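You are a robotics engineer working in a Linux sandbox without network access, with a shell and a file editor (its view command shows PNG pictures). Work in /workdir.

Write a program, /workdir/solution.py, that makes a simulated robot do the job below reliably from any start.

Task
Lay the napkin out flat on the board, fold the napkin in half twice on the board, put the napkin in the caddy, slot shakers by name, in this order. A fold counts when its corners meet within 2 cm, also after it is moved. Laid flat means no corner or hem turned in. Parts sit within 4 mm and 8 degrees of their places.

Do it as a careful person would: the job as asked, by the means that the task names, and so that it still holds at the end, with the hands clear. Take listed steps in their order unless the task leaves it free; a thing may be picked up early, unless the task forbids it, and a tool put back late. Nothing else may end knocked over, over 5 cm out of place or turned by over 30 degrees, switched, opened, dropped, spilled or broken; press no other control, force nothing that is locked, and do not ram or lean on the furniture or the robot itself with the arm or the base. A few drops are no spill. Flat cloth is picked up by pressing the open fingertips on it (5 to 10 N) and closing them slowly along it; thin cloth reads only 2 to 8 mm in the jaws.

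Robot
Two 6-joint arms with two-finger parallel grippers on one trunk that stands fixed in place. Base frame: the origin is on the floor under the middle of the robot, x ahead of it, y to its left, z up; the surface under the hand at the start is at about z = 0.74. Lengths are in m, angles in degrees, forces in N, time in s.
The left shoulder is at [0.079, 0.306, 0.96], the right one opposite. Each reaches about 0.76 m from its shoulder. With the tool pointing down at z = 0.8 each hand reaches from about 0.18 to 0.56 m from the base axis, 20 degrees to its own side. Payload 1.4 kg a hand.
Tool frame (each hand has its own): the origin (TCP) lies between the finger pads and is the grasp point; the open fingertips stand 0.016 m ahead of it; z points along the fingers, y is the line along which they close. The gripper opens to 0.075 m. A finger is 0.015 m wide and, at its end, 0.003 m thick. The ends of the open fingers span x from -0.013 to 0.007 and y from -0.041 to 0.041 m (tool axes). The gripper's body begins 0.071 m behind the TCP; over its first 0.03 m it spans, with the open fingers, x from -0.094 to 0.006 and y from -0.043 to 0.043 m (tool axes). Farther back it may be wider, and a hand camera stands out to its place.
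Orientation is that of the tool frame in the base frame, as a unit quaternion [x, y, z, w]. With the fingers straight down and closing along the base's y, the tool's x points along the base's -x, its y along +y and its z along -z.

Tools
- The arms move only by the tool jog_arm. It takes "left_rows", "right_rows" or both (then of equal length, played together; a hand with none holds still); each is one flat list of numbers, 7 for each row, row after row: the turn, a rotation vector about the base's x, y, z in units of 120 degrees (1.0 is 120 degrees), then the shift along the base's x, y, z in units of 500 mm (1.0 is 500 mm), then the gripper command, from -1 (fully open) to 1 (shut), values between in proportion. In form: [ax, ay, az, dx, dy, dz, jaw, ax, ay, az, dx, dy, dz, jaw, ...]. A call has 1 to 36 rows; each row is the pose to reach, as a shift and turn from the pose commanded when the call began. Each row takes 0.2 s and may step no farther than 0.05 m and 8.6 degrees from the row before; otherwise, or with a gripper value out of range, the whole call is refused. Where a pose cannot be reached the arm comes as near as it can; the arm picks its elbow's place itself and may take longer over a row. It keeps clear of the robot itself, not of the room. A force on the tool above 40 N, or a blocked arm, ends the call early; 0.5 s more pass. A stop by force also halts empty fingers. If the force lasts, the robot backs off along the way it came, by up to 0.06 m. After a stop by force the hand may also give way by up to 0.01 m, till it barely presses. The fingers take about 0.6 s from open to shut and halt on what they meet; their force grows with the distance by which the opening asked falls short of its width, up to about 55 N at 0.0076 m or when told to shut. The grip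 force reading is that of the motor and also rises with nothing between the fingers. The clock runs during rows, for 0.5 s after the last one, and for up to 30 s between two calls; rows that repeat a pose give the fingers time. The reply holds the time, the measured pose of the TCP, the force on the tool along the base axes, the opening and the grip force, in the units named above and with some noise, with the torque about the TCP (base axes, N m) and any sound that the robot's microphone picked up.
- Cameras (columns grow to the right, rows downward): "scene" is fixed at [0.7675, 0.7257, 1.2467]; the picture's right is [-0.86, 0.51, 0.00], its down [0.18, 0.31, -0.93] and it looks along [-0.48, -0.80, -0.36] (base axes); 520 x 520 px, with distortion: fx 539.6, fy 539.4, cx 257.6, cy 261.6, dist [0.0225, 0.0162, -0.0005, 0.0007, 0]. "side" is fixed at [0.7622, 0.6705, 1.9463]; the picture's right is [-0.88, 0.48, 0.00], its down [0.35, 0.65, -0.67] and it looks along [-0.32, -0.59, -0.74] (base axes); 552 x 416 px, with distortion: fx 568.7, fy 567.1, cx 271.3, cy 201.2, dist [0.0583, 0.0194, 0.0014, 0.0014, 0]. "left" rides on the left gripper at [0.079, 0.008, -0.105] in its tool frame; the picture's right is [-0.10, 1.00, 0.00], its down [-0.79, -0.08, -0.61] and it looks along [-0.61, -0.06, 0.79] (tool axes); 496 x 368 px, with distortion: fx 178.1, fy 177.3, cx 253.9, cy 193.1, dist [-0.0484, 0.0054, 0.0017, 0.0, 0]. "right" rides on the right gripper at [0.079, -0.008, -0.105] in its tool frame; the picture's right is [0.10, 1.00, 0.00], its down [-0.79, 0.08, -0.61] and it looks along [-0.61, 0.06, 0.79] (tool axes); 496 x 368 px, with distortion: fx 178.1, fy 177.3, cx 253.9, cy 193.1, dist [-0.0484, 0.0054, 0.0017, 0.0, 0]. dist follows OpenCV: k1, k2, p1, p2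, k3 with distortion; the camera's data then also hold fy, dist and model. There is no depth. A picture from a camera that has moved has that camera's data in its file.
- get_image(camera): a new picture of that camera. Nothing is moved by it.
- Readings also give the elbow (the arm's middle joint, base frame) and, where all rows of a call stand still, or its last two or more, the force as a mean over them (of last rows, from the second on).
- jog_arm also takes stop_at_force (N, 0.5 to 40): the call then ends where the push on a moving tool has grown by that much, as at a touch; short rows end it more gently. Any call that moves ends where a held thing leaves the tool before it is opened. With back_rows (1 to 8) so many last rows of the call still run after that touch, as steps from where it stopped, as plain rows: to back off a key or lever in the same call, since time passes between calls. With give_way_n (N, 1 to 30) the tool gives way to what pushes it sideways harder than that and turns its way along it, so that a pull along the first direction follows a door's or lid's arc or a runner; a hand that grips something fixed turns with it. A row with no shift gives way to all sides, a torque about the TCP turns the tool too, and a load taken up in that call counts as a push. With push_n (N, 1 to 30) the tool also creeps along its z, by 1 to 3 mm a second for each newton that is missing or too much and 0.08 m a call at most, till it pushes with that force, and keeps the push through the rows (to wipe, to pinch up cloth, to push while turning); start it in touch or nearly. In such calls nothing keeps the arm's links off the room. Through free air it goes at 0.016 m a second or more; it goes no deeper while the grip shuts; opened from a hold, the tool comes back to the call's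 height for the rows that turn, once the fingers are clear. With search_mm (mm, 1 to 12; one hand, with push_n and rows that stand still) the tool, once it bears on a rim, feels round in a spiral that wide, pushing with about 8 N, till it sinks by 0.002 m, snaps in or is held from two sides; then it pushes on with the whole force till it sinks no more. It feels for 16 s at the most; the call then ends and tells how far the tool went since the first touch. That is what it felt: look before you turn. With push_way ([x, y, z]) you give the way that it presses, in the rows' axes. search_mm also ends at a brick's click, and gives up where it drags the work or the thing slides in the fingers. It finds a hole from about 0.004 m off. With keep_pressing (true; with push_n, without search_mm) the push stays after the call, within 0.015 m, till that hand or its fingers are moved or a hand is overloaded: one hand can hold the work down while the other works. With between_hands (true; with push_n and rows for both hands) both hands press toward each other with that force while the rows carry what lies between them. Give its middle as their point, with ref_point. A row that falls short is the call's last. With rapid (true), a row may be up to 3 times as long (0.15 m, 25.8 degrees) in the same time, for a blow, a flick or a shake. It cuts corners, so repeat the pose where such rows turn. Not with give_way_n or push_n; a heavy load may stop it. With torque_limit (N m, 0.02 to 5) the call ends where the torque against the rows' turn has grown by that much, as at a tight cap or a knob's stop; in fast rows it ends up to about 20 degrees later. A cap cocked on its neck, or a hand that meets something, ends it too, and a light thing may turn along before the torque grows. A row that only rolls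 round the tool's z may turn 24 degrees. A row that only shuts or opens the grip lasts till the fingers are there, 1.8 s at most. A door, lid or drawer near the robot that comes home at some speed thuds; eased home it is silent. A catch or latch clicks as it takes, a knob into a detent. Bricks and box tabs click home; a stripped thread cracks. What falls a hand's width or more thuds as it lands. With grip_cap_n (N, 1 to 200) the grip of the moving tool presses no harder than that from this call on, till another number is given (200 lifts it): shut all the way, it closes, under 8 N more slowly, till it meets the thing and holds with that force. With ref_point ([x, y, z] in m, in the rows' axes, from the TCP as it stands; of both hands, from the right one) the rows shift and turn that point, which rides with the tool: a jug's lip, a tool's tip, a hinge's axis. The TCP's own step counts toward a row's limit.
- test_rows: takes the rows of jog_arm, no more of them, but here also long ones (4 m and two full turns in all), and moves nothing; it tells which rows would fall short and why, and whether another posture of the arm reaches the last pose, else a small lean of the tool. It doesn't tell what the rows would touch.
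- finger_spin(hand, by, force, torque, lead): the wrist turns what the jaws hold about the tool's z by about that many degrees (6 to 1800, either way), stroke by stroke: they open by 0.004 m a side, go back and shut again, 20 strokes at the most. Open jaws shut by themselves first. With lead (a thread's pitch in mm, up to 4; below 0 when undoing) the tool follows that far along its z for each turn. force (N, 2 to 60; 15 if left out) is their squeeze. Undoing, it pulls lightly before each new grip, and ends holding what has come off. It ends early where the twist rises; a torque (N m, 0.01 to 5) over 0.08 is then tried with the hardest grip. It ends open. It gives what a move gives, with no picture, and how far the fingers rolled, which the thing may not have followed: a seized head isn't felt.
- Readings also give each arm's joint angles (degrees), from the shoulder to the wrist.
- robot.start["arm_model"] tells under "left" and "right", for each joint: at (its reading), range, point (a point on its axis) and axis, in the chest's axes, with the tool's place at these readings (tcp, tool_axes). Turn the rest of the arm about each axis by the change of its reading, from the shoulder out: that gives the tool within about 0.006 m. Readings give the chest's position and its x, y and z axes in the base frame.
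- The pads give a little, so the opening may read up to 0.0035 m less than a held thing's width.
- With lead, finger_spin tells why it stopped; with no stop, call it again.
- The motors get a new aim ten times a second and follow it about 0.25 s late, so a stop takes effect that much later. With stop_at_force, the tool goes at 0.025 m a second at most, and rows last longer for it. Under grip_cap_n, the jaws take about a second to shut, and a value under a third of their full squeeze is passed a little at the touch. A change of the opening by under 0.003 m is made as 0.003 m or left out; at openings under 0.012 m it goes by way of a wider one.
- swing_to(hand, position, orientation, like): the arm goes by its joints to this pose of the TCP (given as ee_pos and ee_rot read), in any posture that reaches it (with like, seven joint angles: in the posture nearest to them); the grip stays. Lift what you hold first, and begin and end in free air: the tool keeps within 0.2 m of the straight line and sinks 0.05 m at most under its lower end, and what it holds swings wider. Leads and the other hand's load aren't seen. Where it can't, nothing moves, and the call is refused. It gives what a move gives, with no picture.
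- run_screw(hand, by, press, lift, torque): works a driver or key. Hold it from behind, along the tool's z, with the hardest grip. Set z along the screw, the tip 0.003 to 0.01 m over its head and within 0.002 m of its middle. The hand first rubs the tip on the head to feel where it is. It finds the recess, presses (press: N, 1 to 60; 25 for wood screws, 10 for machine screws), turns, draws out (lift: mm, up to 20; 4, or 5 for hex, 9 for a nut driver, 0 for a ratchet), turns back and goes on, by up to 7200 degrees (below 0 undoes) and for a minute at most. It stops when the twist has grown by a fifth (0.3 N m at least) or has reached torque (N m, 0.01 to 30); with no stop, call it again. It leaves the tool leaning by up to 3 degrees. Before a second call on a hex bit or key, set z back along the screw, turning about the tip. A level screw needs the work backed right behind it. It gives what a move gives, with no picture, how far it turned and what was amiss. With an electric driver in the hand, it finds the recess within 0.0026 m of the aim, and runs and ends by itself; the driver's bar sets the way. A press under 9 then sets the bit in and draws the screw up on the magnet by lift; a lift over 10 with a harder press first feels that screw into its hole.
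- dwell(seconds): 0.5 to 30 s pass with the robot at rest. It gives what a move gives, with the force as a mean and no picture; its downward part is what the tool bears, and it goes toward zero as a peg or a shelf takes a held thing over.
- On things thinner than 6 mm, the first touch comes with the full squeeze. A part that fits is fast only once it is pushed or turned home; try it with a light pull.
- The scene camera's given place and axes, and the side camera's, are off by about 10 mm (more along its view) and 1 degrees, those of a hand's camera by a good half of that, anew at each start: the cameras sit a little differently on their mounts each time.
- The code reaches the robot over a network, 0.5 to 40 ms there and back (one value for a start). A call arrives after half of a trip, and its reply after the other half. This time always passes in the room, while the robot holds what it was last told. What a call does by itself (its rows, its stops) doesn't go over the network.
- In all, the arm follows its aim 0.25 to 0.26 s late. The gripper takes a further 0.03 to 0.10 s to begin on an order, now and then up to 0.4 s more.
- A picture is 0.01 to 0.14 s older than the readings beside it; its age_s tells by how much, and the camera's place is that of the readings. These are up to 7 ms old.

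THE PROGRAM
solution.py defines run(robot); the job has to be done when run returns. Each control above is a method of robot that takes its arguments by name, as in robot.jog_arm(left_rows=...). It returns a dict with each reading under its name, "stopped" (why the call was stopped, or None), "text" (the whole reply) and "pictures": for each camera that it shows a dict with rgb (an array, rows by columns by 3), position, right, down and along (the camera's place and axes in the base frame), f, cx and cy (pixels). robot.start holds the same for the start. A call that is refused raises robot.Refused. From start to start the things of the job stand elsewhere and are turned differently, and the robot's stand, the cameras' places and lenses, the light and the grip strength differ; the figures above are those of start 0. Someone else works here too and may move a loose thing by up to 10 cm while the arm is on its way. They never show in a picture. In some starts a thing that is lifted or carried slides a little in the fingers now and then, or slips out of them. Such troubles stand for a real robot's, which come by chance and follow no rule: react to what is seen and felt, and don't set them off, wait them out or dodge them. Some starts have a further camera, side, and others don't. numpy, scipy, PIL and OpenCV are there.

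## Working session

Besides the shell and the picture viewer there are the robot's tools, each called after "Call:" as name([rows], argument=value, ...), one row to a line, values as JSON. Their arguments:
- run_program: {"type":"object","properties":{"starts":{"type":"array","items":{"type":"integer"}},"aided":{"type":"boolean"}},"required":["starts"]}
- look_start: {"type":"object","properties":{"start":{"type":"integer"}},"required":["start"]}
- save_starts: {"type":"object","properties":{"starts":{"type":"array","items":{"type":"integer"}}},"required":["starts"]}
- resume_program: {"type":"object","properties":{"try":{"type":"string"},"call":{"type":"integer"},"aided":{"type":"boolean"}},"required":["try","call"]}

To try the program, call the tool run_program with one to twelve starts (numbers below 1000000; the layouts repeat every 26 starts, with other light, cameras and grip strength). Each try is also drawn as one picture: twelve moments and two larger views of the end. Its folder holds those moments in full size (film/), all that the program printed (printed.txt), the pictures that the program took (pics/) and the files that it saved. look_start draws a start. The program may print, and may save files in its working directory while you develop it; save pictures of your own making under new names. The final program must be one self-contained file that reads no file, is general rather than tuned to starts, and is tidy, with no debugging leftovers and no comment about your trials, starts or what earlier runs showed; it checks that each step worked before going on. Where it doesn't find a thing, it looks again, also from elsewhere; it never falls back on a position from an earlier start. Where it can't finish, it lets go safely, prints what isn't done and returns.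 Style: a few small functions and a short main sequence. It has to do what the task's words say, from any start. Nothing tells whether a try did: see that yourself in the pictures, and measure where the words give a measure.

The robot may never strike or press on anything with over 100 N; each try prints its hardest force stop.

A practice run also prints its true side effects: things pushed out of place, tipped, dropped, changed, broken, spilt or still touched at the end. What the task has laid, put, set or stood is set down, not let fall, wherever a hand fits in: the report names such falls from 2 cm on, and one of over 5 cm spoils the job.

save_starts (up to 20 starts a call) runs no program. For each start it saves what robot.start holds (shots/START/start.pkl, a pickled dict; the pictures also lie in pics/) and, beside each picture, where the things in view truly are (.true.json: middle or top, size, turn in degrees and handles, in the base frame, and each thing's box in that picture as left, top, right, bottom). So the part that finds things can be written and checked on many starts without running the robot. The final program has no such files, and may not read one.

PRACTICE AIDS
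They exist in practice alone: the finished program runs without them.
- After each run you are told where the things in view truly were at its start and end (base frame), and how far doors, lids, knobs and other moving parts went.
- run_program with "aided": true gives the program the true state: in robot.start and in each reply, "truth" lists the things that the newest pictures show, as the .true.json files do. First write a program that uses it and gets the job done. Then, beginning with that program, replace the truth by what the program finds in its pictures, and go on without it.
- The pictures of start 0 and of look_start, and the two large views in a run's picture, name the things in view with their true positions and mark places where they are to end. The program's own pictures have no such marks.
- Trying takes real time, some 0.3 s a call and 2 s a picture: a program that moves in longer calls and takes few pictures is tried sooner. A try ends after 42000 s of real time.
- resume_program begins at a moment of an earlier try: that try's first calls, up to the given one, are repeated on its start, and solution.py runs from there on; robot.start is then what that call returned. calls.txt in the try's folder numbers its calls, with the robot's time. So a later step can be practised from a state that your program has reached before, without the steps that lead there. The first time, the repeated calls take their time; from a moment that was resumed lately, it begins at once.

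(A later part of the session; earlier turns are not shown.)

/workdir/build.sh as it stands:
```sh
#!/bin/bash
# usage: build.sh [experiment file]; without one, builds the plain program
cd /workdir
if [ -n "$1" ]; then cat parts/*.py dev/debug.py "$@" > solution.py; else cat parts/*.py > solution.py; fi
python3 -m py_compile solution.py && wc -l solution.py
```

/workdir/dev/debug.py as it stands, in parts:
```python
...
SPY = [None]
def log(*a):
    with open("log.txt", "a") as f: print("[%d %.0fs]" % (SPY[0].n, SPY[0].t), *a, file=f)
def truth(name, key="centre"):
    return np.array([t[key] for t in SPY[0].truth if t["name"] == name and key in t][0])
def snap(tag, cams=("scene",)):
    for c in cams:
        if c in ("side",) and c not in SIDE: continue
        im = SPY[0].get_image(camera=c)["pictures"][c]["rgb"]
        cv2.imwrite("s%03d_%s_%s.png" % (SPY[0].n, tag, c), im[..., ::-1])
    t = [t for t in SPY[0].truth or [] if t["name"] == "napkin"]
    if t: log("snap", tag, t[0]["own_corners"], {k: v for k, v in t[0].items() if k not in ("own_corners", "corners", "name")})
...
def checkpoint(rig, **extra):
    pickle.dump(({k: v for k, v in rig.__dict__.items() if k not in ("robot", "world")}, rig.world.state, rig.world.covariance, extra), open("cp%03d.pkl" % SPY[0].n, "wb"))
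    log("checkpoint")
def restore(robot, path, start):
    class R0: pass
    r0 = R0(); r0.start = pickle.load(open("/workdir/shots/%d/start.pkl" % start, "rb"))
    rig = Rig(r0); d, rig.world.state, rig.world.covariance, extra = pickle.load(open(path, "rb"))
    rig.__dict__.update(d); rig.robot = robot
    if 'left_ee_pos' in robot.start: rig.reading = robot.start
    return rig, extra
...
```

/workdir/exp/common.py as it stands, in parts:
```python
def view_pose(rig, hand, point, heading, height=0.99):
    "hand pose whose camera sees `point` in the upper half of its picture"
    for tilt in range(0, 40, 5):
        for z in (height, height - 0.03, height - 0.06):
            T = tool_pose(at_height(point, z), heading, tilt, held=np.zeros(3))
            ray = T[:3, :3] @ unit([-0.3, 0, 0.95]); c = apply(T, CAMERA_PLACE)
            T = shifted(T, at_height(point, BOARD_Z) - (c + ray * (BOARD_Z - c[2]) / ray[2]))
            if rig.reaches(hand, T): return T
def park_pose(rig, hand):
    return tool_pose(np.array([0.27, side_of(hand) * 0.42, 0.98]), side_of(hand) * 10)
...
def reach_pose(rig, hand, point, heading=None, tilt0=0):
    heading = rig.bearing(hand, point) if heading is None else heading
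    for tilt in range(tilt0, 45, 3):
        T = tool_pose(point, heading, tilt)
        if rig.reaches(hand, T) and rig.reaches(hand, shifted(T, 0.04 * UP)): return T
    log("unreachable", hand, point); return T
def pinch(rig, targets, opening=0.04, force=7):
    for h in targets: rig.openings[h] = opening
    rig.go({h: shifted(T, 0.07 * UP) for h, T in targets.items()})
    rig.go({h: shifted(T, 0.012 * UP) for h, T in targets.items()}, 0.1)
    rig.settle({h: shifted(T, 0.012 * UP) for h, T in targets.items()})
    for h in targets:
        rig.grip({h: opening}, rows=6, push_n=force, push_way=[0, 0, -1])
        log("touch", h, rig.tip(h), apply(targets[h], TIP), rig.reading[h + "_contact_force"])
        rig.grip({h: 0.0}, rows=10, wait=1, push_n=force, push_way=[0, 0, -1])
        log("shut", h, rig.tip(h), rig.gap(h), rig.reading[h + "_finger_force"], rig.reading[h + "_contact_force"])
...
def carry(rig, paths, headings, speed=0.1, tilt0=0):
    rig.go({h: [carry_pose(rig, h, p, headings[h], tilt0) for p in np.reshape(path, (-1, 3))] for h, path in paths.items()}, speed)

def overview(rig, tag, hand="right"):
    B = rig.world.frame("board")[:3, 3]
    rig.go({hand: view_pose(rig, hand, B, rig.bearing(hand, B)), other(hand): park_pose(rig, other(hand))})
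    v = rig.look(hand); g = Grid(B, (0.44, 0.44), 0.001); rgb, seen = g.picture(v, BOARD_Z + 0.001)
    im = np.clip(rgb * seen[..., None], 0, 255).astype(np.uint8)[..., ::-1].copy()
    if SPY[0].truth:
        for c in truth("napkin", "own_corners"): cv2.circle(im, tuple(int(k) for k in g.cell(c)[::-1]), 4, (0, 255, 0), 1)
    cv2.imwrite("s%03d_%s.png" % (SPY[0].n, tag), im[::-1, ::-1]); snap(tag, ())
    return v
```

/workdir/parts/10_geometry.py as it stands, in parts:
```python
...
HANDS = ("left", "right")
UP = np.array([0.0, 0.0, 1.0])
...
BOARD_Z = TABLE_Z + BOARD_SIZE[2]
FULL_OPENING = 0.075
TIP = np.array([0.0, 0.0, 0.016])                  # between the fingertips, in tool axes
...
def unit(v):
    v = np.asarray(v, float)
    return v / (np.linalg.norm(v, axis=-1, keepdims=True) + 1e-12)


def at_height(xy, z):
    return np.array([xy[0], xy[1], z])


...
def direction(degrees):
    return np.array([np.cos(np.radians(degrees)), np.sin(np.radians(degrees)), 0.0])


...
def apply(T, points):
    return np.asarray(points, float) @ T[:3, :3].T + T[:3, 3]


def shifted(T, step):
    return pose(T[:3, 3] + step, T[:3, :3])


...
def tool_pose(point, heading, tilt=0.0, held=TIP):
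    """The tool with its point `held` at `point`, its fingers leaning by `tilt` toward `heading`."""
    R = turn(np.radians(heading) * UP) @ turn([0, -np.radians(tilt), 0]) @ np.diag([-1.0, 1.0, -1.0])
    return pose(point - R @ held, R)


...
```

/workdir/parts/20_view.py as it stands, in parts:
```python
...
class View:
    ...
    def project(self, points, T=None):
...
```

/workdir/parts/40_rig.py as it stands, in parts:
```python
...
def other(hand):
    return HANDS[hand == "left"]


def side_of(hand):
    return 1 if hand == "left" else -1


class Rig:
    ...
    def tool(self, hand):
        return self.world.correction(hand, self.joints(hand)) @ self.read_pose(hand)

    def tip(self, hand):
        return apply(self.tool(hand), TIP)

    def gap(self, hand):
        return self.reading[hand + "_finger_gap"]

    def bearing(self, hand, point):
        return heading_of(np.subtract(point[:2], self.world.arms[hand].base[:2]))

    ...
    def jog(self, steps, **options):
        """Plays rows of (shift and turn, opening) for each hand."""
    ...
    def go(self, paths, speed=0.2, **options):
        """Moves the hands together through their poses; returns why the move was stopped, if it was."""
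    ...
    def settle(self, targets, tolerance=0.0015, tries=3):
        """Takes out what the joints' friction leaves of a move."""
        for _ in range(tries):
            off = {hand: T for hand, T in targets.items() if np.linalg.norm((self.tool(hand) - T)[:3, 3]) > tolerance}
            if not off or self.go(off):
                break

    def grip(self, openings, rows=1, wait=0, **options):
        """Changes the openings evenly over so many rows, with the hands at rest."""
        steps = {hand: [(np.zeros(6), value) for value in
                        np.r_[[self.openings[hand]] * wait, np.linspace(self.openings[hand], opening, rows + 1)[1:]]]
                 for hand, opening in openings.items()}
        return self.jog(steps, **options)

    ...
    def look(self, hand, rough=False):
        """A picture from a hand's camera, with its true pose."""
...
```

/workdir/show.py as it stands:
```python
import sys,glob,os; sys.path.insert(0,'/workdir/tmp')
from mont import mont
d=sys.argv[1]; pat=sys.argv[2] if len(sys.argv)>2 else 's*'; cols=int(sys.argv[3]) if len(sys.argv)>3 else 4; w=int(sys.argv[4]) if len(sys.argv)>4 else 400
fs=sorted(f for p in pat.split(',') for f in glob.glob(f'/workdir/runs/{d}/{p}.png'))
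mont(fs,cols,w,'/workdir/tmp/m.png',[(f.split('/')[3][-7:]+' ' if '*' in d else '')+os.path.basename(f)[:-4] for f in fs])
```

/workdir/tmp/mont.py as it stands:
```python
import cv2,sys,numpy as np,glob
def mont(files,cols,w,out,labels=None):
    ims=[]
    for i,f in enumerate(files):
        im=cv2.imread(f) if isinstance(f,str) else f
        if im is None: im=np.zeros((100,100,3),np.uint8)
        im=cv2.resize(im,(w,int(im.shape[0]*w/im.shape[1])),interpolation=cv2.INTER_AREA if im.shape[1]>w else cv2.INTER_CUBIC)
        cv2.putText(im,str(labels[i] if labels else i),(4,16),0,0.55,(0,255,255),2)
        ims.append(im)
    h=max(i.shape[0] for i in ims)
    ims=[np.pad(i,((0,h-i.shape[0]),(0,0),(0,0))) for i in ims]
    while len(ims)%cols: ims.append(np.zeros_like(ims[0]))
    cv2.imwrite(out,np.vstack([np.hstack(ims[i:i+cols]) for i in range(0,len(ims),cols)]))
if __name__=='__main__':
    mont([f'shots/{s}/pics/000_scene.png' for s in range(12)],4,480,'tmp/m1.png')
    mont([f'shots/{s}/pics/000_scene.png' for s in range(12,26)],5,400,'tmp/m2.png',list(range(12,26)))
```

View /workdir/tmp/m.png

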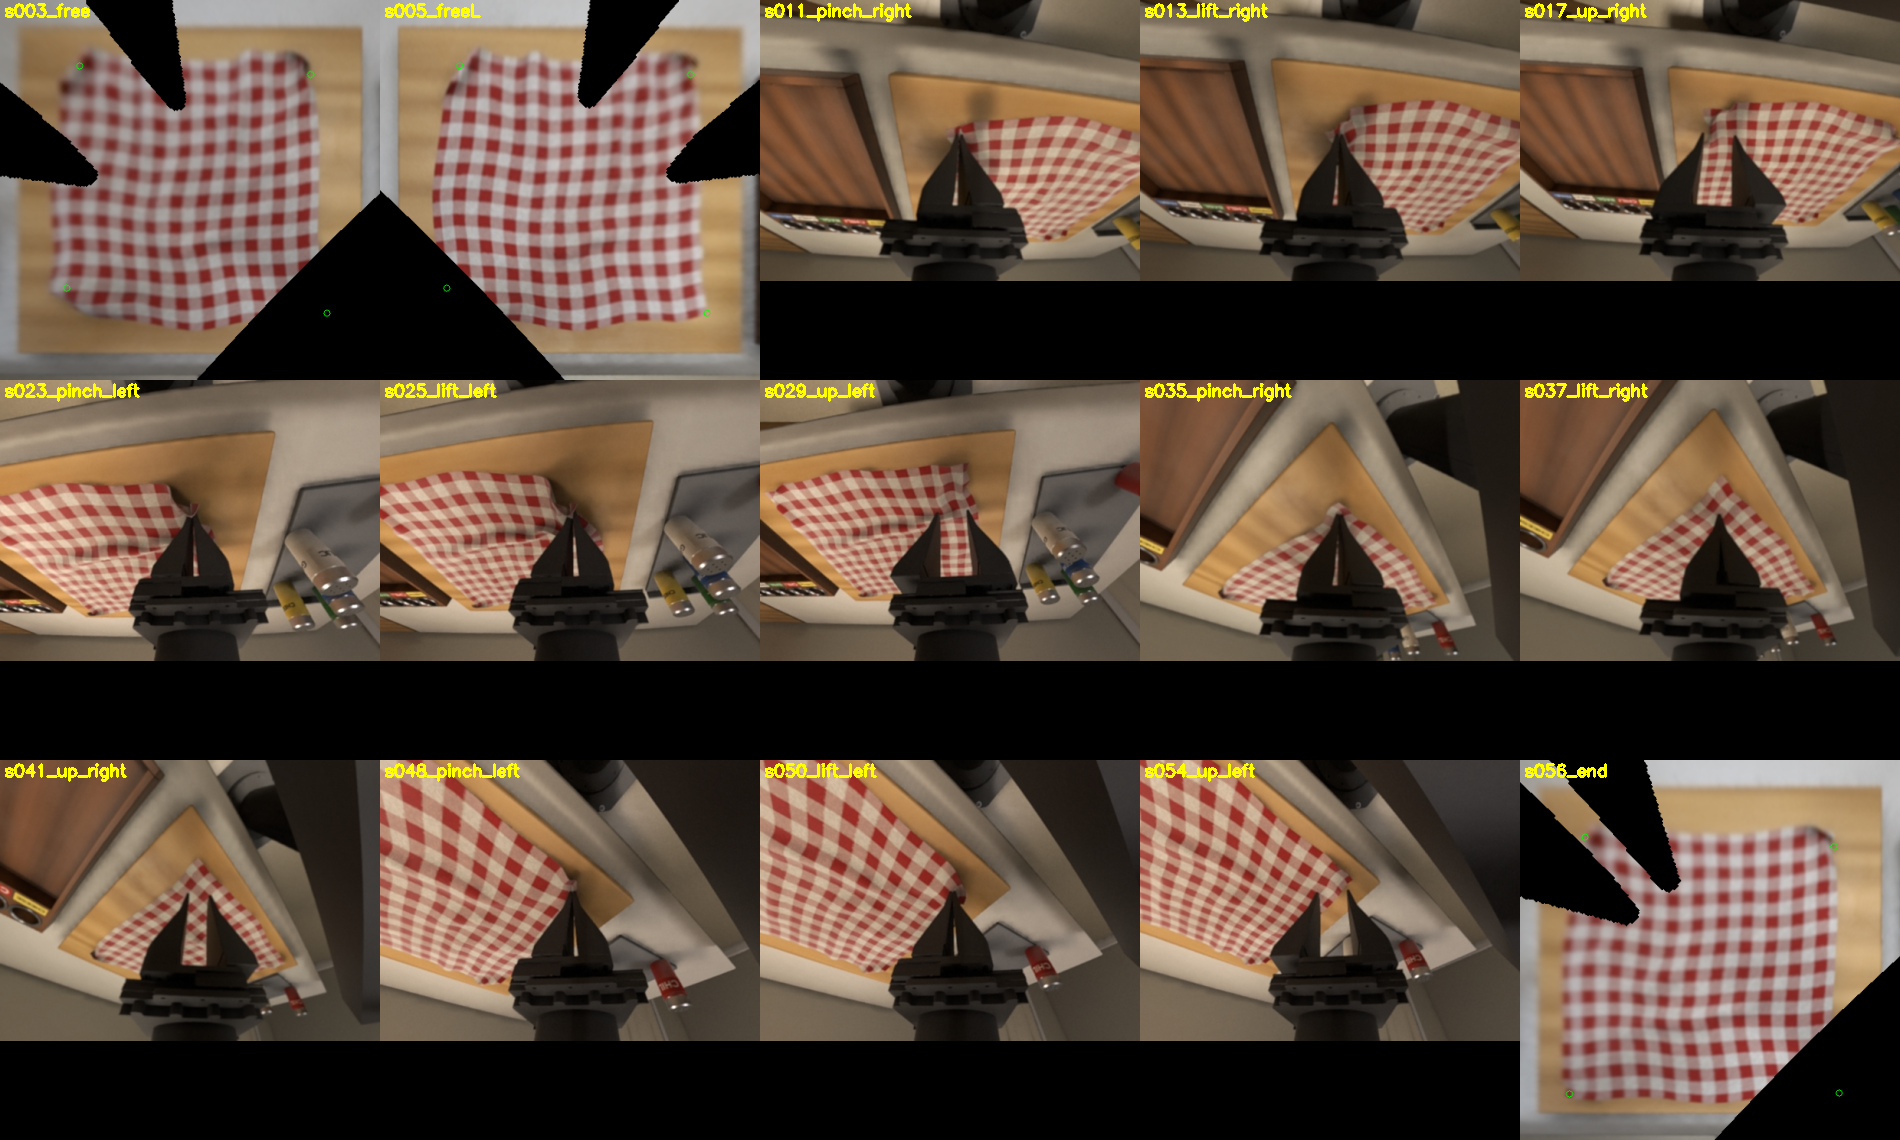

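```bash
cd /workdir; python3 - <<'E'
p='exp/common.py'; s=open(p).read()
s=s.replace("rig.grip({h: 0.0}, rows=10, wait=1","rig.grip({h: 0.0}, rows=int(opening / 0.004), wait=1")
s=s.replace("view_pose(rig, hand, B, rig.bearing(hand, B)), other","view_pose(rig, hand, B, 0.0), other")
s=s.replace('''    rig.go({hand: view_pose''','''    rig.openings[hand] = 0.0
    rig.go({hand: view_pose''')
s+='''
def close_up(rig, hand, point, tag, heading=None):
    heading = rig.bearing(hand, point) if heading is None else heading
    rig.openings[hand] = FULL_OPENING
    rig.go({hand: tool_pose(at_height(point, BOARD_Z + 0.045) + 0.015 * direction(heading), heading)})
    v = rig.look(hand); im = np.clip(v.rgb, 0, 255).astype(np.uint8)[..., ::-1].copy()
    im = cv2.resize(im, None, fx=3, fy=3, interpolation=cv2.INTER_CUBIC)
    for u in v.project(truth("napkin", "own_corners")): cv2.circle(im, tuple(int(k) for k in (u + .5) * 3), 4, (0, 255, 0), 1)
    u = np.clip((v.project(point) * 3).astype(int), 200, 900)
    cv2.imwrite("s%03d_%s.png" % (SPY[0].n, tag), im[u[1] - 200:u[1] + 200, u[0] - 200:u[0] + 200])
'''
open(p,'w').write(s)
E
cat > exp/e2.py <<'E'
def experiment(robot):
    rig, _ = restore(robot, "/workdir/runs/007_start7/cp051.pkl", 7)
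    rig.go({h: shifted(rig.tool(h), 0.08 * UP) for h in HANDS}, 0.1)
    overview(rig, "free"); C = truth("napkin", "own_corners")
    close_up(rig, "right", C[0], "c0"); close_up(rig, "right", C[0], "c0b", -40)
    rig.go({"right": park_pose(rig, "right")})
    close_up(rig, "left", C[1], "c1")
    # re-pinch the far corners along their diagonals, pull outward
    H = {"right": 45, "left": -45}; K = {"right": 0, "left": 1}
    for h in HANDS:
        out = unit([1, side_of(h), 0])
        T = reach_pose(rig, h, at_height(C[K[h]] - 0.010 * out, BOARD_Z), H[h])
        rig.go({other(h): park_pose(rig, other(h)), h: shifted(T, 0.1 * UP)})
        pinch(rig, {h: T}, 0.036); snap("pinch", ())
        rig.go({h: [shifted(T, 0.02 * UP), shifted(T, 0.02 * out + 0.01 * UP), shifted(T, 0.02 * out + 0.005 * UP)]}, 0.1); snap("pull", ()); log(rig.tip(h), rig.gap(h))
        rig.grip({h: 0.06}, 4); snap("open", ())
        rig.go({h: shifted(rig.tool(h), 0.05 * UP)}, 0.1)
        close_up(rig, h, truth("napkin", "own_corners")[K[h]], "after")
        C = truth("napkin", "own_corners")
    overview(rig, "flat"); checkpoint(rig)
    C = truth("napkin", "own_corners")
    T = {h: reach_pose(rig, h, at_height(C[K[h]] - 0.010 * unit([1, side_of(h), 0]), BOARD_Z), H[h]) for h in HANDS}
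    rig.go({h: shifted(T[h], 0.1 * UP) for h in HANDS})
    pinch(rig, T, 0.036); snap("pinch", ())
    C = truth("napkin", "own_corners"); N = {"right": C[3], "left": C[2]}
    paths = {}
    for h in HANDS:
        a = apply(T[h], TIP); b = at_height(N[h] + 0.008 * unit([1, -side_of(h), 0]), BOARD_Z + 0.008)
        paths[h] = [tool_pose(a + (b - a) * s + UP * z, H[h] * (1 - 2 * s)) for s, z in ((0.03, 0.03), (0.2, 0.08), (0.5, 0.11))]
        paths[h + "2"] = [tool_pose(a + (b - a) * s + UP * z, H[h] * (1 - 2 * s)) for s, z in ((0.8, 0.07), (0.97, 0.025), (1, 0))]
    rig.go({h: paths[h] for h in HANDS}, 0.1); snap("mid", ("scene", "side")); log([rig.gap(h) for h in HANDS])
    rig.go({h: paths[h + "2"] for h in HANDS}, 0.1); snap("down", ("scene", "left")); log([rig.tip(h) for h in HANDS])
    rig.grip({h: 0.05 for h in HANDS}, 4); snap("open", ())
    rig.go({h: shifted(rig.tool(h), 0.08 * UP) for h in HANDS}, 0.1)
    overview(rig, "fold1"); snap("fold1", ("scene",)); checkpoint(rig)
E
./build.sh exp/common.py exp/e2.py
```

```text
686 solution.py
```

Call:
resume_program(try="runs/007_start7", call=48, aided=true)

```text
start 7: the program ran to its end; ended at 148 s after 59 calls; force stops 0; side effects: none; picture: runs/009_start7/film.png
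truly, at the start (base frame, m): napkin middle [0.411, 0.031, 0.775], its own corners [[0.547, -0.047, 0.777], [0.526, 0.146, 0.763], [0.293, 0.042, 0.763], [0.308, -0.086, 0.763]], 43% lying open; board top [0.409, -0.005, 0.762], turned -90.0 degrees; caddy top [0.353, -0.37, 0.746], turned -90.0 degrees; cheese shaker middle [0.482, 0.283, 0.788], turned 172.0 degrees; chili shaker middle [0.281, 0.364, 0.788], turned -1.0 degrees; basil shaker middle [0.501, 0.37, 0.788], turned 93.0 degrees; garlic shaker middle [0.351, 0.264, 0.788], turned 51.0 degrees; fennel shaker middle [0.422, 0.32, 0.788], turned 15.0 degrees; board middle [0.409, -0.005, 0.751], turned -90.0 degrees; shaker stand middle [0.411, 0.341, 0.753], turned -86.0 degrees; caddy middle [0.389, -0.37, 0.755], turned -90.0 degrees
truly, at the end (base frame, m): napkin middle [0.392, 0.049, 0.768], its own corners [[0.572, 0.053, 0.77], [0.331, 0.132, 0.768], [0.277, 0.157, 0.769], [0.354, -0.149, 0.763]], 61% lying open; board top [0.409, -0.005, 0.762], turned -90.0 degrees; caddy top [0.353, -0.37, 0.746], turned -90.0 degrees; cheese shaker middle [0.482, 0.283, 0.788], turned 172.0 degrees; chili shaker middle [0.281, 0.364, 0.788], turned -1.0 degrees; basil shaker middle [0.501, 0.37, 0.788], turned 93.0 degrees; garlic shaker middle [0.351, 0.264, 0.788], turned 51.0 degrees; fennel shaker middle [0.422, 0.32, 0.788], turned 15.0 degrees; board middle [0.409, -0.005, 0.751], turned -90.0 degrees; shaker stand middle [0.411, 0.341, 0.753], turned -86.0 degrees; caddy middle [0.389, -0.37, 0.755], turned -90.0 degrees
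```

```bash
cd /workdir; d=$(ls runs | tail -1); cat runs/$d/log.txt | cut -c1-260; python3 show.py $d 's0*' 5 380
```

```text
[3 65s] snap free [[0.542, -0.143, 0.771], [0.552, 0.125, 0.763], [0.294, 0.14, 0.763], [0.265, -0.162, 0.763]] {'centre': [0.408, -0.004, 0.765], 'top_z': 0.782, 'lies_open': 0.91}
[17 83s] touch left [0.545 0.118 0.768] [0.545 0.118 0.762] [2.2, -0.7, 5.0]
[18 91s] shut left [0.544 0.115 0.767] 0.0021 29.5 [0.6, -0.1, 9.1]
[18 91s] snap pinch [[0.544, -0.151, 0.771], [0.542, 0.112, 0.762], [0.299, 0.149, 0.763], [0.266, -0.156, 0.763]] {'centre': [0.415, -0.001, 0.764], 'top_z': 0.783, 'lies_open': 0.93}
[19 93s] snap pull [[0.558, -0.147, 0.773], [0.559, 0.122, 0.762], [0.304, 0.168, 0.763], [0.278, -0.143, 0.763]] {'centre': [0.43, 0.009, 0.764], 'top_z': 0.784, 'lies_open': 0.95}
[19 93s] [0.562 0.126 0.767] 0.0021
[20 94s] snap open [[0.558, -0.147, 0.773], [0.553, 0.117, 0.762], [0.304, 0.168, 0.763], [0.278, -0.143, 0.763]] {'centre': [0.429, 0.009, 0.764], 'top_z': 0.78, 'lies_open': 0.94}
[30 106s] touch right [ 0.554 -0.138  0.766] [ 0.551 -0.139  0.762] [4.6, 0.6, 4.8]
[31 110s] shut right [ 0.556 -0.135  0.765] 0.0017 58.7 [0.3, -0.3, 8.5]
[31 110s] snap pinch [[0.553, -0.139, 0.775], [0.565, 0.115, 0.763], [0.291, 0.159, 0.765], [0.288, -0.155, 0.763]] {'centre': [0.438, -0.001, 0.763], 'top_z': 0.784, 'lies_open': 0.95}
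[32 111s] snap pull [[0.562, -0.149, 0.775], [0.572, 0.106, 0.763], [0.297, 0.148, 0.766], [0.298, -0.166, 0.763]] {'centre': [0.446, -0.011, 0.763], 'top_z': 0.784, 'lies_open': 0.95}
[32 111s] [ 0.565 -0.146  0.765] 0.0017
[33 114s] snap open [[0.566, -0.151, 0.781], [0.573, 0.106, 0.763], [0.297, 0.148, 0.766], [0.298, -0.166, 0.763]] {'centre': [0.445, -0.01, 0.764], 'top_z': 0.783, 'lies_open': 0.95}
[38 118s] snap flat [[0.586, -0.169, 0.774], [0.573, 0.105, 0.763], [0.297, 0.148, 0.766], [0.298, -0.166, 0.763]] {'centre': [0.446, -0.011, 0.763], 'top_z': 0.777, 'lies_open': 0.97}
[38 118s] checkpoint
[45 128s] touch left [0.567 0.098 0.768] [0.566 0.098 0.762] [-10.4, 4.1, 2.5]
[46 132s] shut left [0.576 0.097 0.767] 0.0019 33.0 [-2.5, 1.2, 9.2]
[47 134s] touch right [ 0.58  -0.161  0.767] [ 0.579 -0.162  0.762] [8.6, 2.4, 3.3]
[48 137s] shut right [ 0.585 -0.159  0.766] 0.0 44.8 [-4.4, -0.4, 6.9]
[48 137s] snap pinch [[0.619, -0.166, 0.745], [0.576, 0.097, 0.762], [0.32, 0.153, 0.766], [0.321, -0.162, 0.763]] {'centre': [0.469, -0.005, 0.763], 'top_z': 0.781, 'lies_open': 0.94}
[51 140s] snap mid [[0.612, -0.049, 0.769], [0.426, 0.108, 0.825], [0.306, 0.152, 0.766], [0.335, -0.162, 0.763]] {'centre': [0.432, 0.017, 0.777], 'top_z': 0.852, 'lies_open': 0.7}
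[51 140s] [0.0019, 0.0]
[54 143s] snap down [[0.572, 0.053, 0.77], [0.333, 0.131, 0.764], [0.278, 0.157, 0.769], [0.354, -0.149, 0.763]] {'centre': [0.392, 0.05, 0.768], 'top_z': 0.799, 'lies_open': 0.61}
[54 143s] [array([0.328, 0.147, 0.775]), array([ 0.327, -0.155,  0.775])]
[55 144s] snap open [[0.572, 0.053, 0.77], [0.331, 0.132, 0.768], [0.277, 0.157, 0.769], [0.354, -0.149, 0.763]] {'centre': [0.392, 0.049, 0.768], 'top_z': 0.795, 'lies_open': 0.61}
[58 148s] snap fold1 [[0.572, 0.053, 0.77], [0.331, 0.132, 0.768], [0.277, 0.157, 0.769], [0.354, -0.149, 0.763]] {'centre': [0.392, 0.049, 0.768], 'top_z': 0.795, 'lies_open': 0.61}
[59 148s] snap fold1 [[0.572, 0.053, 0.77], [0.331, 0.132, 0.768], [0.277, 0.157, 0.769], [0.354, -0.149, 0.763]] {'centre': [0.392, 0.049, 0.768], 'top_z': 0.795, 'lies_open': 0.61}
[59 148s] checkpoint
```

View /workdir/tmp/m.png

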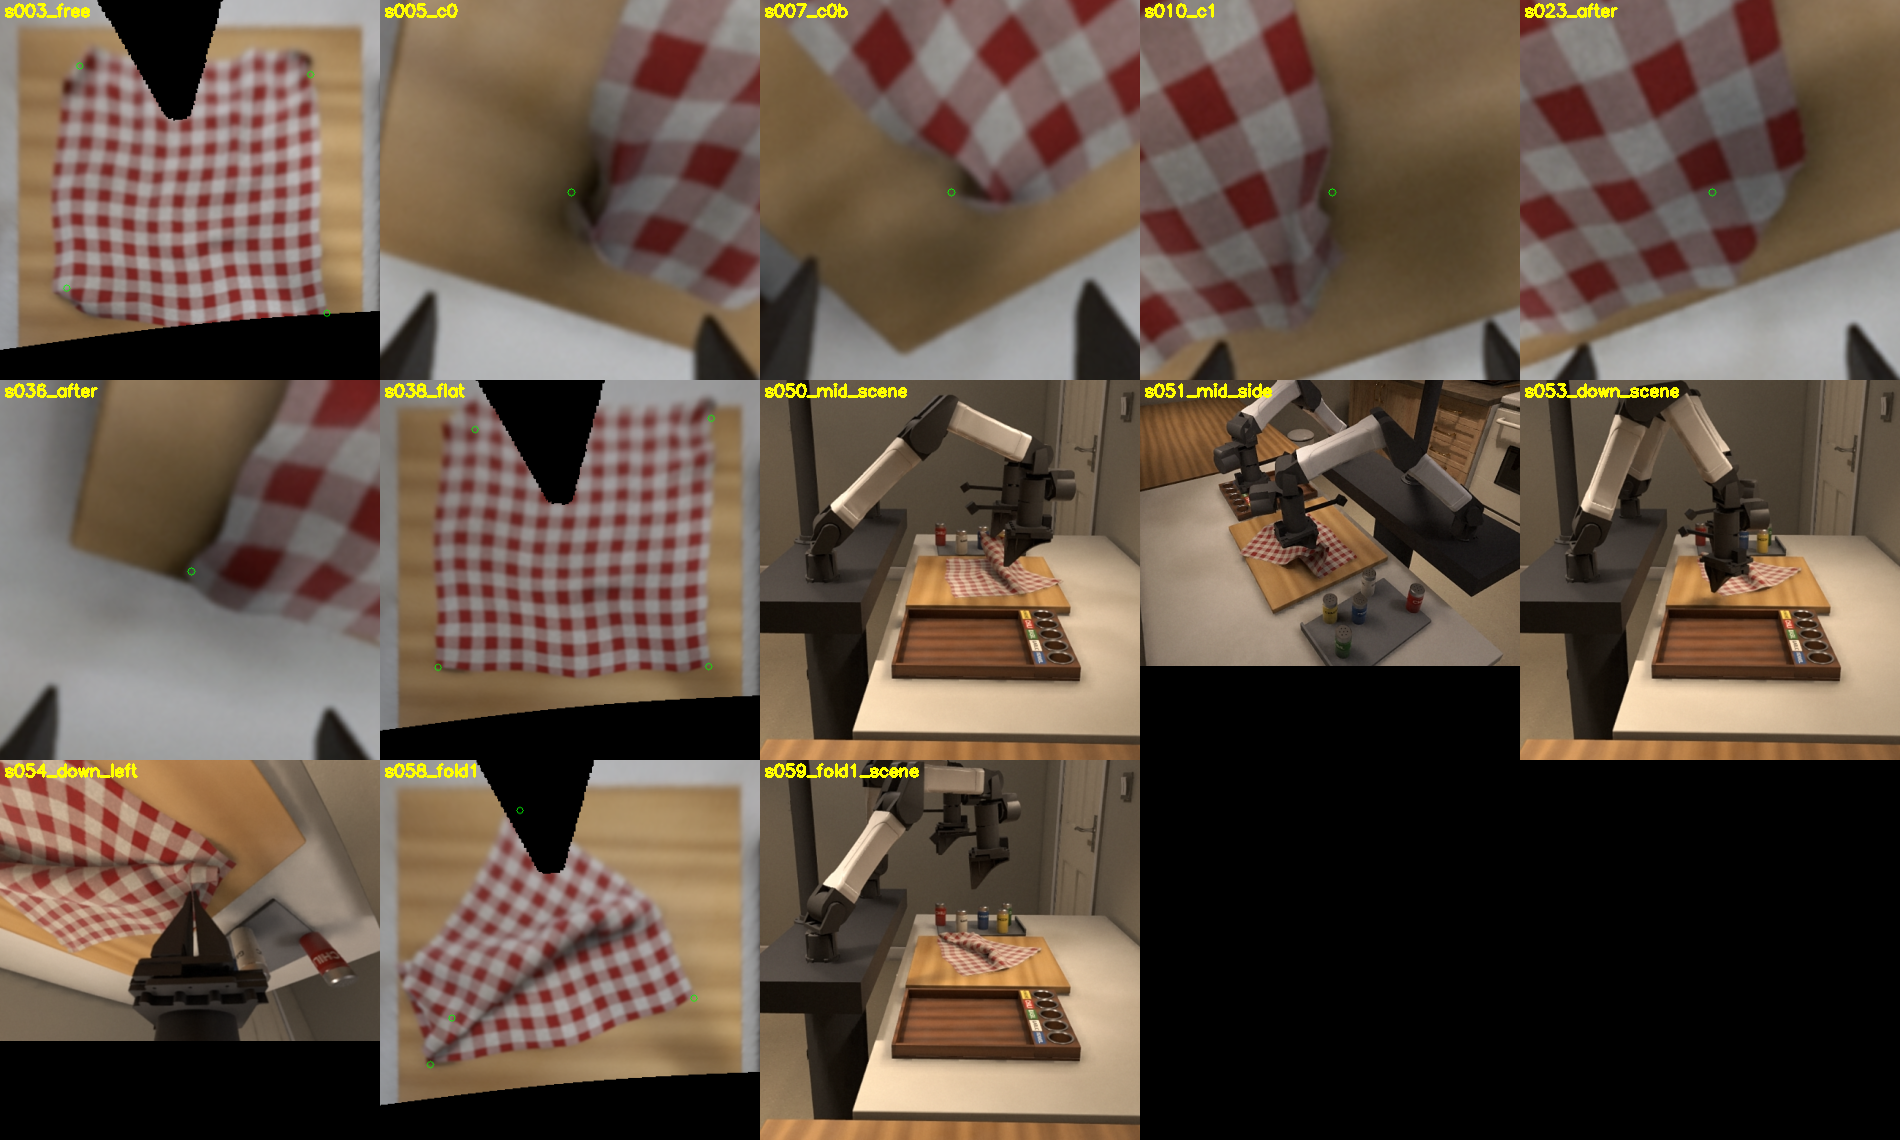

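```bash
cd /workdir; cat >> exp/common.py <<'E'
def pinch2(rig, grasps, bite=0.03, force=7, tilt0=0):
    "grasps: hand -> (place of the inner finger, direction to the outer finger, heading)"
    T = {h: reach_pose(rig, h, at_height(p + out * bite / 2, BOARD_Z), hd, tilt0) for h, (p, out, hd) in grasps.items()}
    for h in T: rig.openings[h] = bite
    rig.go({h: [shifted(T[h], 0.07 * UP), shifted(T[h], 0.03 * UP)] for h in T})
    rig.go({h: shifted(T[h], 0.012 * UP) for h in T}, 0.1)
    rig.settle({h: shifted(T[h], 0.012 * UP) for h in T})
    rig.grip({h: bite for h in T}, rows=6, push_n=force, push_way=[0, 0, -1])
    log("touch", [((rig.tip(h) - apply(T[h], TIP)) * 1000).round(), rig.reading[h + "_contact_force"][2]] if len(T) == 1 else [((rig.tip(h) - apply(T[h], TIP)) * 1000).round() for h in T], "tilt", [round(np.degrees(np.arccos(-T[h][2, 2]))) for h in T])
    ops = list(np.arange(bite, 0.0119, -0.0045)) + [0, 0]
    rig.jog({h: [(np.r_[-grasps[h][1] * (bite - o) / 2, 0, 0, 0], o) for o in ops] for h in T}, push_n=force, push_way=[0, 0, -1])
    log("shut", [(h, ((rig.tip(h) - at_height(grasps[h][0], BOARD_Z)) * 1000).round(), rig.gap(h), rig.reading[h + "_finger_force"]) for h in T])
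def release(rig, outs, bite=0.04):
    rig.jog({h: [(np.r_[out * o / 2, 0, 0, 0], o) for o in (0.014, bite * 0.6, bite, bite)] for h, out in outs.items()})
    snap("open", ())
    rig.go({h: shifted(rig.tool(h), 0.08 * UP) for h in outs}, 0.1)
X, Y = np.eye(3)[:2]
E
cat > exp/e2.py <<'E'
def experiment(robot):
    rig, _ = restore(robot, "/workdir/runs/007_start7/cp051.pkl", 7)
    rig.go({h: shifted(rig.tool(h), 0.08 * UP) for h in HANDS}, 0.1)
    rig.go({h: park_pose(rig, h) for h in HANDS}); snap("start", ())
    C = truth("napkin", "own_corners"); B = truth("board", "top"); N = {"right": C[3], "left": C[2]}
    out = {h: side_of(h) * Y for h in HANDS}; H = {h: 0 for h in HANDS}
    pinch2(rig, {h: (N[h] + 0.012 * X - 0.038 * out[h], out[h], 0) for h in HANDS}); snap("pinch", ("left",))
    w = 0.115
    carry(rig, {h: [[B[0] + x, B[1] + side_of(h) * w, z] for x, z in ((-0.12, 0.8), (0.0, 1.0), (0.13, 1.07))] for h in HANDS}, H); snap("hang", ("scene",))
    carry(rig, {h: [[B[0] + x, B[1] + side_of(h) * w, z] for x, z in ((0.17, 1.05), (0.02, 0.9), (-0.11, 0.78), (-0.15, 0.77))] for h in HANDS}, H); snap("laid", ("scene",))
    release(rig, out)
    overview(rig, "flat"); snap("flat", ("scene",)); checkpoint(rig)
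    C = truth("napkin", "own_corners"); F = {"right": C[0], "left": C[1]}; N = {"right": C[3], "left": C[2]}
    pinch2(rig, {h: (F[h] - 0.012 * X - 0.038 * out[h], out[h], 0) for h in HANDS}, tilt0=30); snap("pinch", ("left", "right"))
    a = {h: rig.tip(h) for h in HANDS}; b = {h: at_height(N[h] + 0.012 * X - 0.038 * out[h], BOARD_Z + 0.01) for h in HANDS}
    arc = lambda L: {h: [a[h] + (b[h] - a[h]) * s + UP * z for s, z in L] for h in HANDS}
    carry(rig, arc(((0.03, 0.03), (0.2, 0.085), (0.5, 0.12))), H, tilt0=30); snap("mid", ("scene",)); log([rig.gap(h) for h in HANDS])
    carry(rig, arc(((0.8, 0.085), (0.97, 0.03), (1, 0))), H, tilt0=30); snap("down", ("scene", "left")); log([rig.tip(h) for h in HANDS])
    release(rig, out)
    overview(rig, "fold1"); snap("fold1", ("scene",)); checkpoint(rig)
E
./build.sh exp/common.py exp/e2.py
```

```text
688 solution.py
```

Call:
resume_program(try="runs/007_start7", call=48, aided=true)

```text
start 7: the program ran to its end; ended at 108 s after 36 calls; force stops 0; side effects: none; picture: runs/010_start7/film.png
truly, at the start (base frame, m): napkin middle [0.411, 0.031, 0.775], its own corners [[0.547, -0.047, 0.777], [0.526, 0.146, 0.763], [0.293, 0.042, 0.763], [0.308, -0.086, 0.763]], 43% lying open; board top [0.409, -0.005, 0.762], turned -90.0 degrees; caddy top [0.353, -0.37, 0.746], turned -90.0 degrees; cheese shaker middle [0.482, 0.283, 0.788], turned 172.0 degrees; chili shaker middle [0.281, 0.364, 0.788], turned -1.0 degrees; basil shaker middle [0.501, 0.37, 0.788], turned 93.0 degrees; garlic shaker middle [0.351, 0.264, 0.788], turned 51.0 degrees; fennel shaker middle [0.422, 0.32, 0.788], turned 15.0 degrees; board middle [0.409, -0.005, 0.751], turned -90.0 degrees; shaker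 stand middle [0.411, 0.341, 0.753], turned -86.0 degrees; caddy middle [0.389, -0.37, 0.755], turned -90.0 degrees
truly, at the end (base frame, m): napkin middle [0.432, -0.097, 0.772], its own corners [[0.465, -0.171, 0.775], [0.563, -0.037, 0.763], [0.478, -0.177, 0.763], [0.244, -0.131, 0.763]], 38% lying open; board top [0.409, -0.005, 0.762], turned -90.0 degrees; caddy top [0.353, -0.37, 0.746], turned -90.0 degrees; cheese shaker middle [0.482, 0.283, 0.788], turned 172.0 degrees; chili shaker middle [0.281, 0.364, 0.788], turned -1.0 degrees; basil shaker middle [0.501, 0.37, 0.788], turned 93.0 degrees; garlic shaker middle [0.351, 0.264, 0.788], turned 51.0 degrees; fennel shaker middle [0.422, 0.32, 0.788], turned 15.0 degrees; board middle [0.409, -0.005, 0.751], turned -90.0 degrees; shaker stand middle [0.411, 0.341, 0.753], turned -86.0 degrees; caddy middle [0.389, -0.37, 0.755], turned -90.0 degrees
```

```bash
cd /workdir; d=$(ls runs | tail -1); cat runs/$d/log.txt | cut -c1-260; python3 show.py $d 's0*' 4 450
```

```text
[2 65s] snap start [[0.542, -0.143, 0.771], [0.552, 0.125, 0.763], [0.294, 0.14, 0.763], [0.265, -0.162, 0.763]] {'centre': [0.408, -0.004, 0.765], 'top_z': 0.782, 'lies_open': 0.91}
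[5 70s] touch [array([-0.,  0.,  3.]), array([-0., -1.,  4.])] tilt [0, 0]
[6 72s] shut [('left', array([-1.,  5.,  3.]), 0.0015, 0.1), ('right', array([-2., -7.,  4.]), 0.0021, 7.0)]
[7 72s] snap pinch [[0.535, -0.157, 0.773], [0.548, 0.135, 0.763], [0.256, 0.141, 0.764], [0.272, -0.151, 0.763]] {'centre': [0.401, -0.006, 0.764], 'top_z': 0.779, 'lies_open': 0.91}
[8 74s] STOPPED stopped in row 4 (left hand): the held thing left the tool; the commanded pose is now the measured one
[9 74s] snap hang [[0.535, -0.157, 0.773], [0.548, 0.135, 0.763], [0.252, 0.142, 0.763], [0.295, -0.125, 0.784]] {'centre': [0.402, -0.005, 0.765], 'top_z': 0.81, 'lies_open': 0.89}
[12 84s] snap laid [[0.479, -0.187, 0.778], [0.564, 0.011, 0.765], [0.476, -0.178, 0.763], [0.261, -0.141, 0.763]] {'centre': [0.43, -0.097, 0.772], 'top_z': 0.803, 'lies_open': 0.41}
[13 85s] snap open [[0.478, -0.187, 0.778], [0.564, 0.011, 0.765], [0.476, -0.179, 0.763], [0.255, -0.147, 0.763]] {'centre': [0.43, -0.097, 0.772], 'top_z': 0.802, 'lies_open': 0.42}
[16 89s] snap flat [[0.478, -0.186, 0.778], [0.564, 0.011, 0.765], [0.476, -0.179, 0.763], [0.24, -0.146, 0.763]] {'centre': [0.431, -0.097, 0.772], 'top_z': 0.802, 'lies_open': 0.43}
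[17 89s] snap flat [[0.478, -0.186, 0.778], [0.564, 0.011, 0.765], [0.476, -0.179, 0.763], [0.24, -0.146, 0.763]] {'centre': [0.431, -0.097, 0.772], 'top_z': 0.802, 'lies_open': 0.43}
[17 89s] checkpoint
[23 98s] touch [array([ 6., -5., 10.]), array([11.,  4.,  8.])] tilt [30, 30]
[24 100s] shut [('left', array([17., -4.,  9.]), 0.0021, 6.4), ('right', array([18., -0.,  9.]), 0.0046, 19.5)]
[26 100s] snap pinch [[0.487, -0.169, 0.769], [0.582, -0.017, 0.767], [0.488, -0.177, 0.763], [0.268, -0.157, 0.763]] {'centre': [0.45, -0.097, 0.771], 'top_z': 0.799, 'lies_open': 0.39}
[27 101s] left hand out of reach, approached as far as the arm can row 4 (row 4: the arm would meet the other arm; short by 0.004 m and 0.0 degrees)
[28 101s] snap mid [[0.466, -0.175, 0.775], [0.553, -0.034, 0.773], [0.479, -0.176, 0.763], [0.245, -0.132, 0.763]] {'centre': [0.431, -0.096, 0.777], 'top_z': 0.816, 'lies_open': 0.34}
[28 101s] [0.0021, 0.0044]
[29 102s] STOPPED stopped in row 1 (left hand): the arm was blocked (arm near the other arm); the commanded pose is now the measured one
[29 102s] left hand out of reach, approached as far as the arm can row 1 (row 1: the arm would meet the other arm; short by 0.011 m and 2.0 degrees)
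[29 102s] right hand out of reach, approached as far as the arm can row 1 (row 1: the arm would meet the other arm; short by 0.011 m and 0.0 degrees)
[31 102s] snap down [[0.466, -0.174, 0.775], [0.553, -0.035, 0.773], [0.479, -0.175, 0.763], [0.245, -0.132, 0.763]] {'centre': [0.431, -0.096, 0.777], 'top_z': 0.816, 'lies_open': 0.34}
[31 102s] [array([ 0.543, -0.046,  0.792]), array([ 0.44 , -0.146,  0.804])]
[32 103s] snap open [[0.464, -0.171, 0.775], [0.563, -0.037, 0.763], [0.478, -0.177, 0.763], [0.244, -0.131, 0.763]] {'centre': [0.432, -0.097, 0.772], 'top_z': 0.8, 'lies_open': 0.38}
[35 108s] snap fold1 [[0.465, -0.171, 0.775], [0.563, -0.037, 0.763], [0.478, -0.177, 0.763], [0.244, -0.131, 0.763]] {'centre': [0.432, -0.097, 0.772], 'top_z': 0.798, 'lies_open': 0.38}
[36 108s] snap fold1 [[0.465, -0.171, 0.775], [0.563, -0.037, 0.763], [0.478, -0.177, 0.763], [0.244, -0.131, 0.763]] {'centre': [0.432, -0.097, 0.772], 'top_z': 0.798, 'lies_open': 0.38}
[36 108s] checkpoint
```

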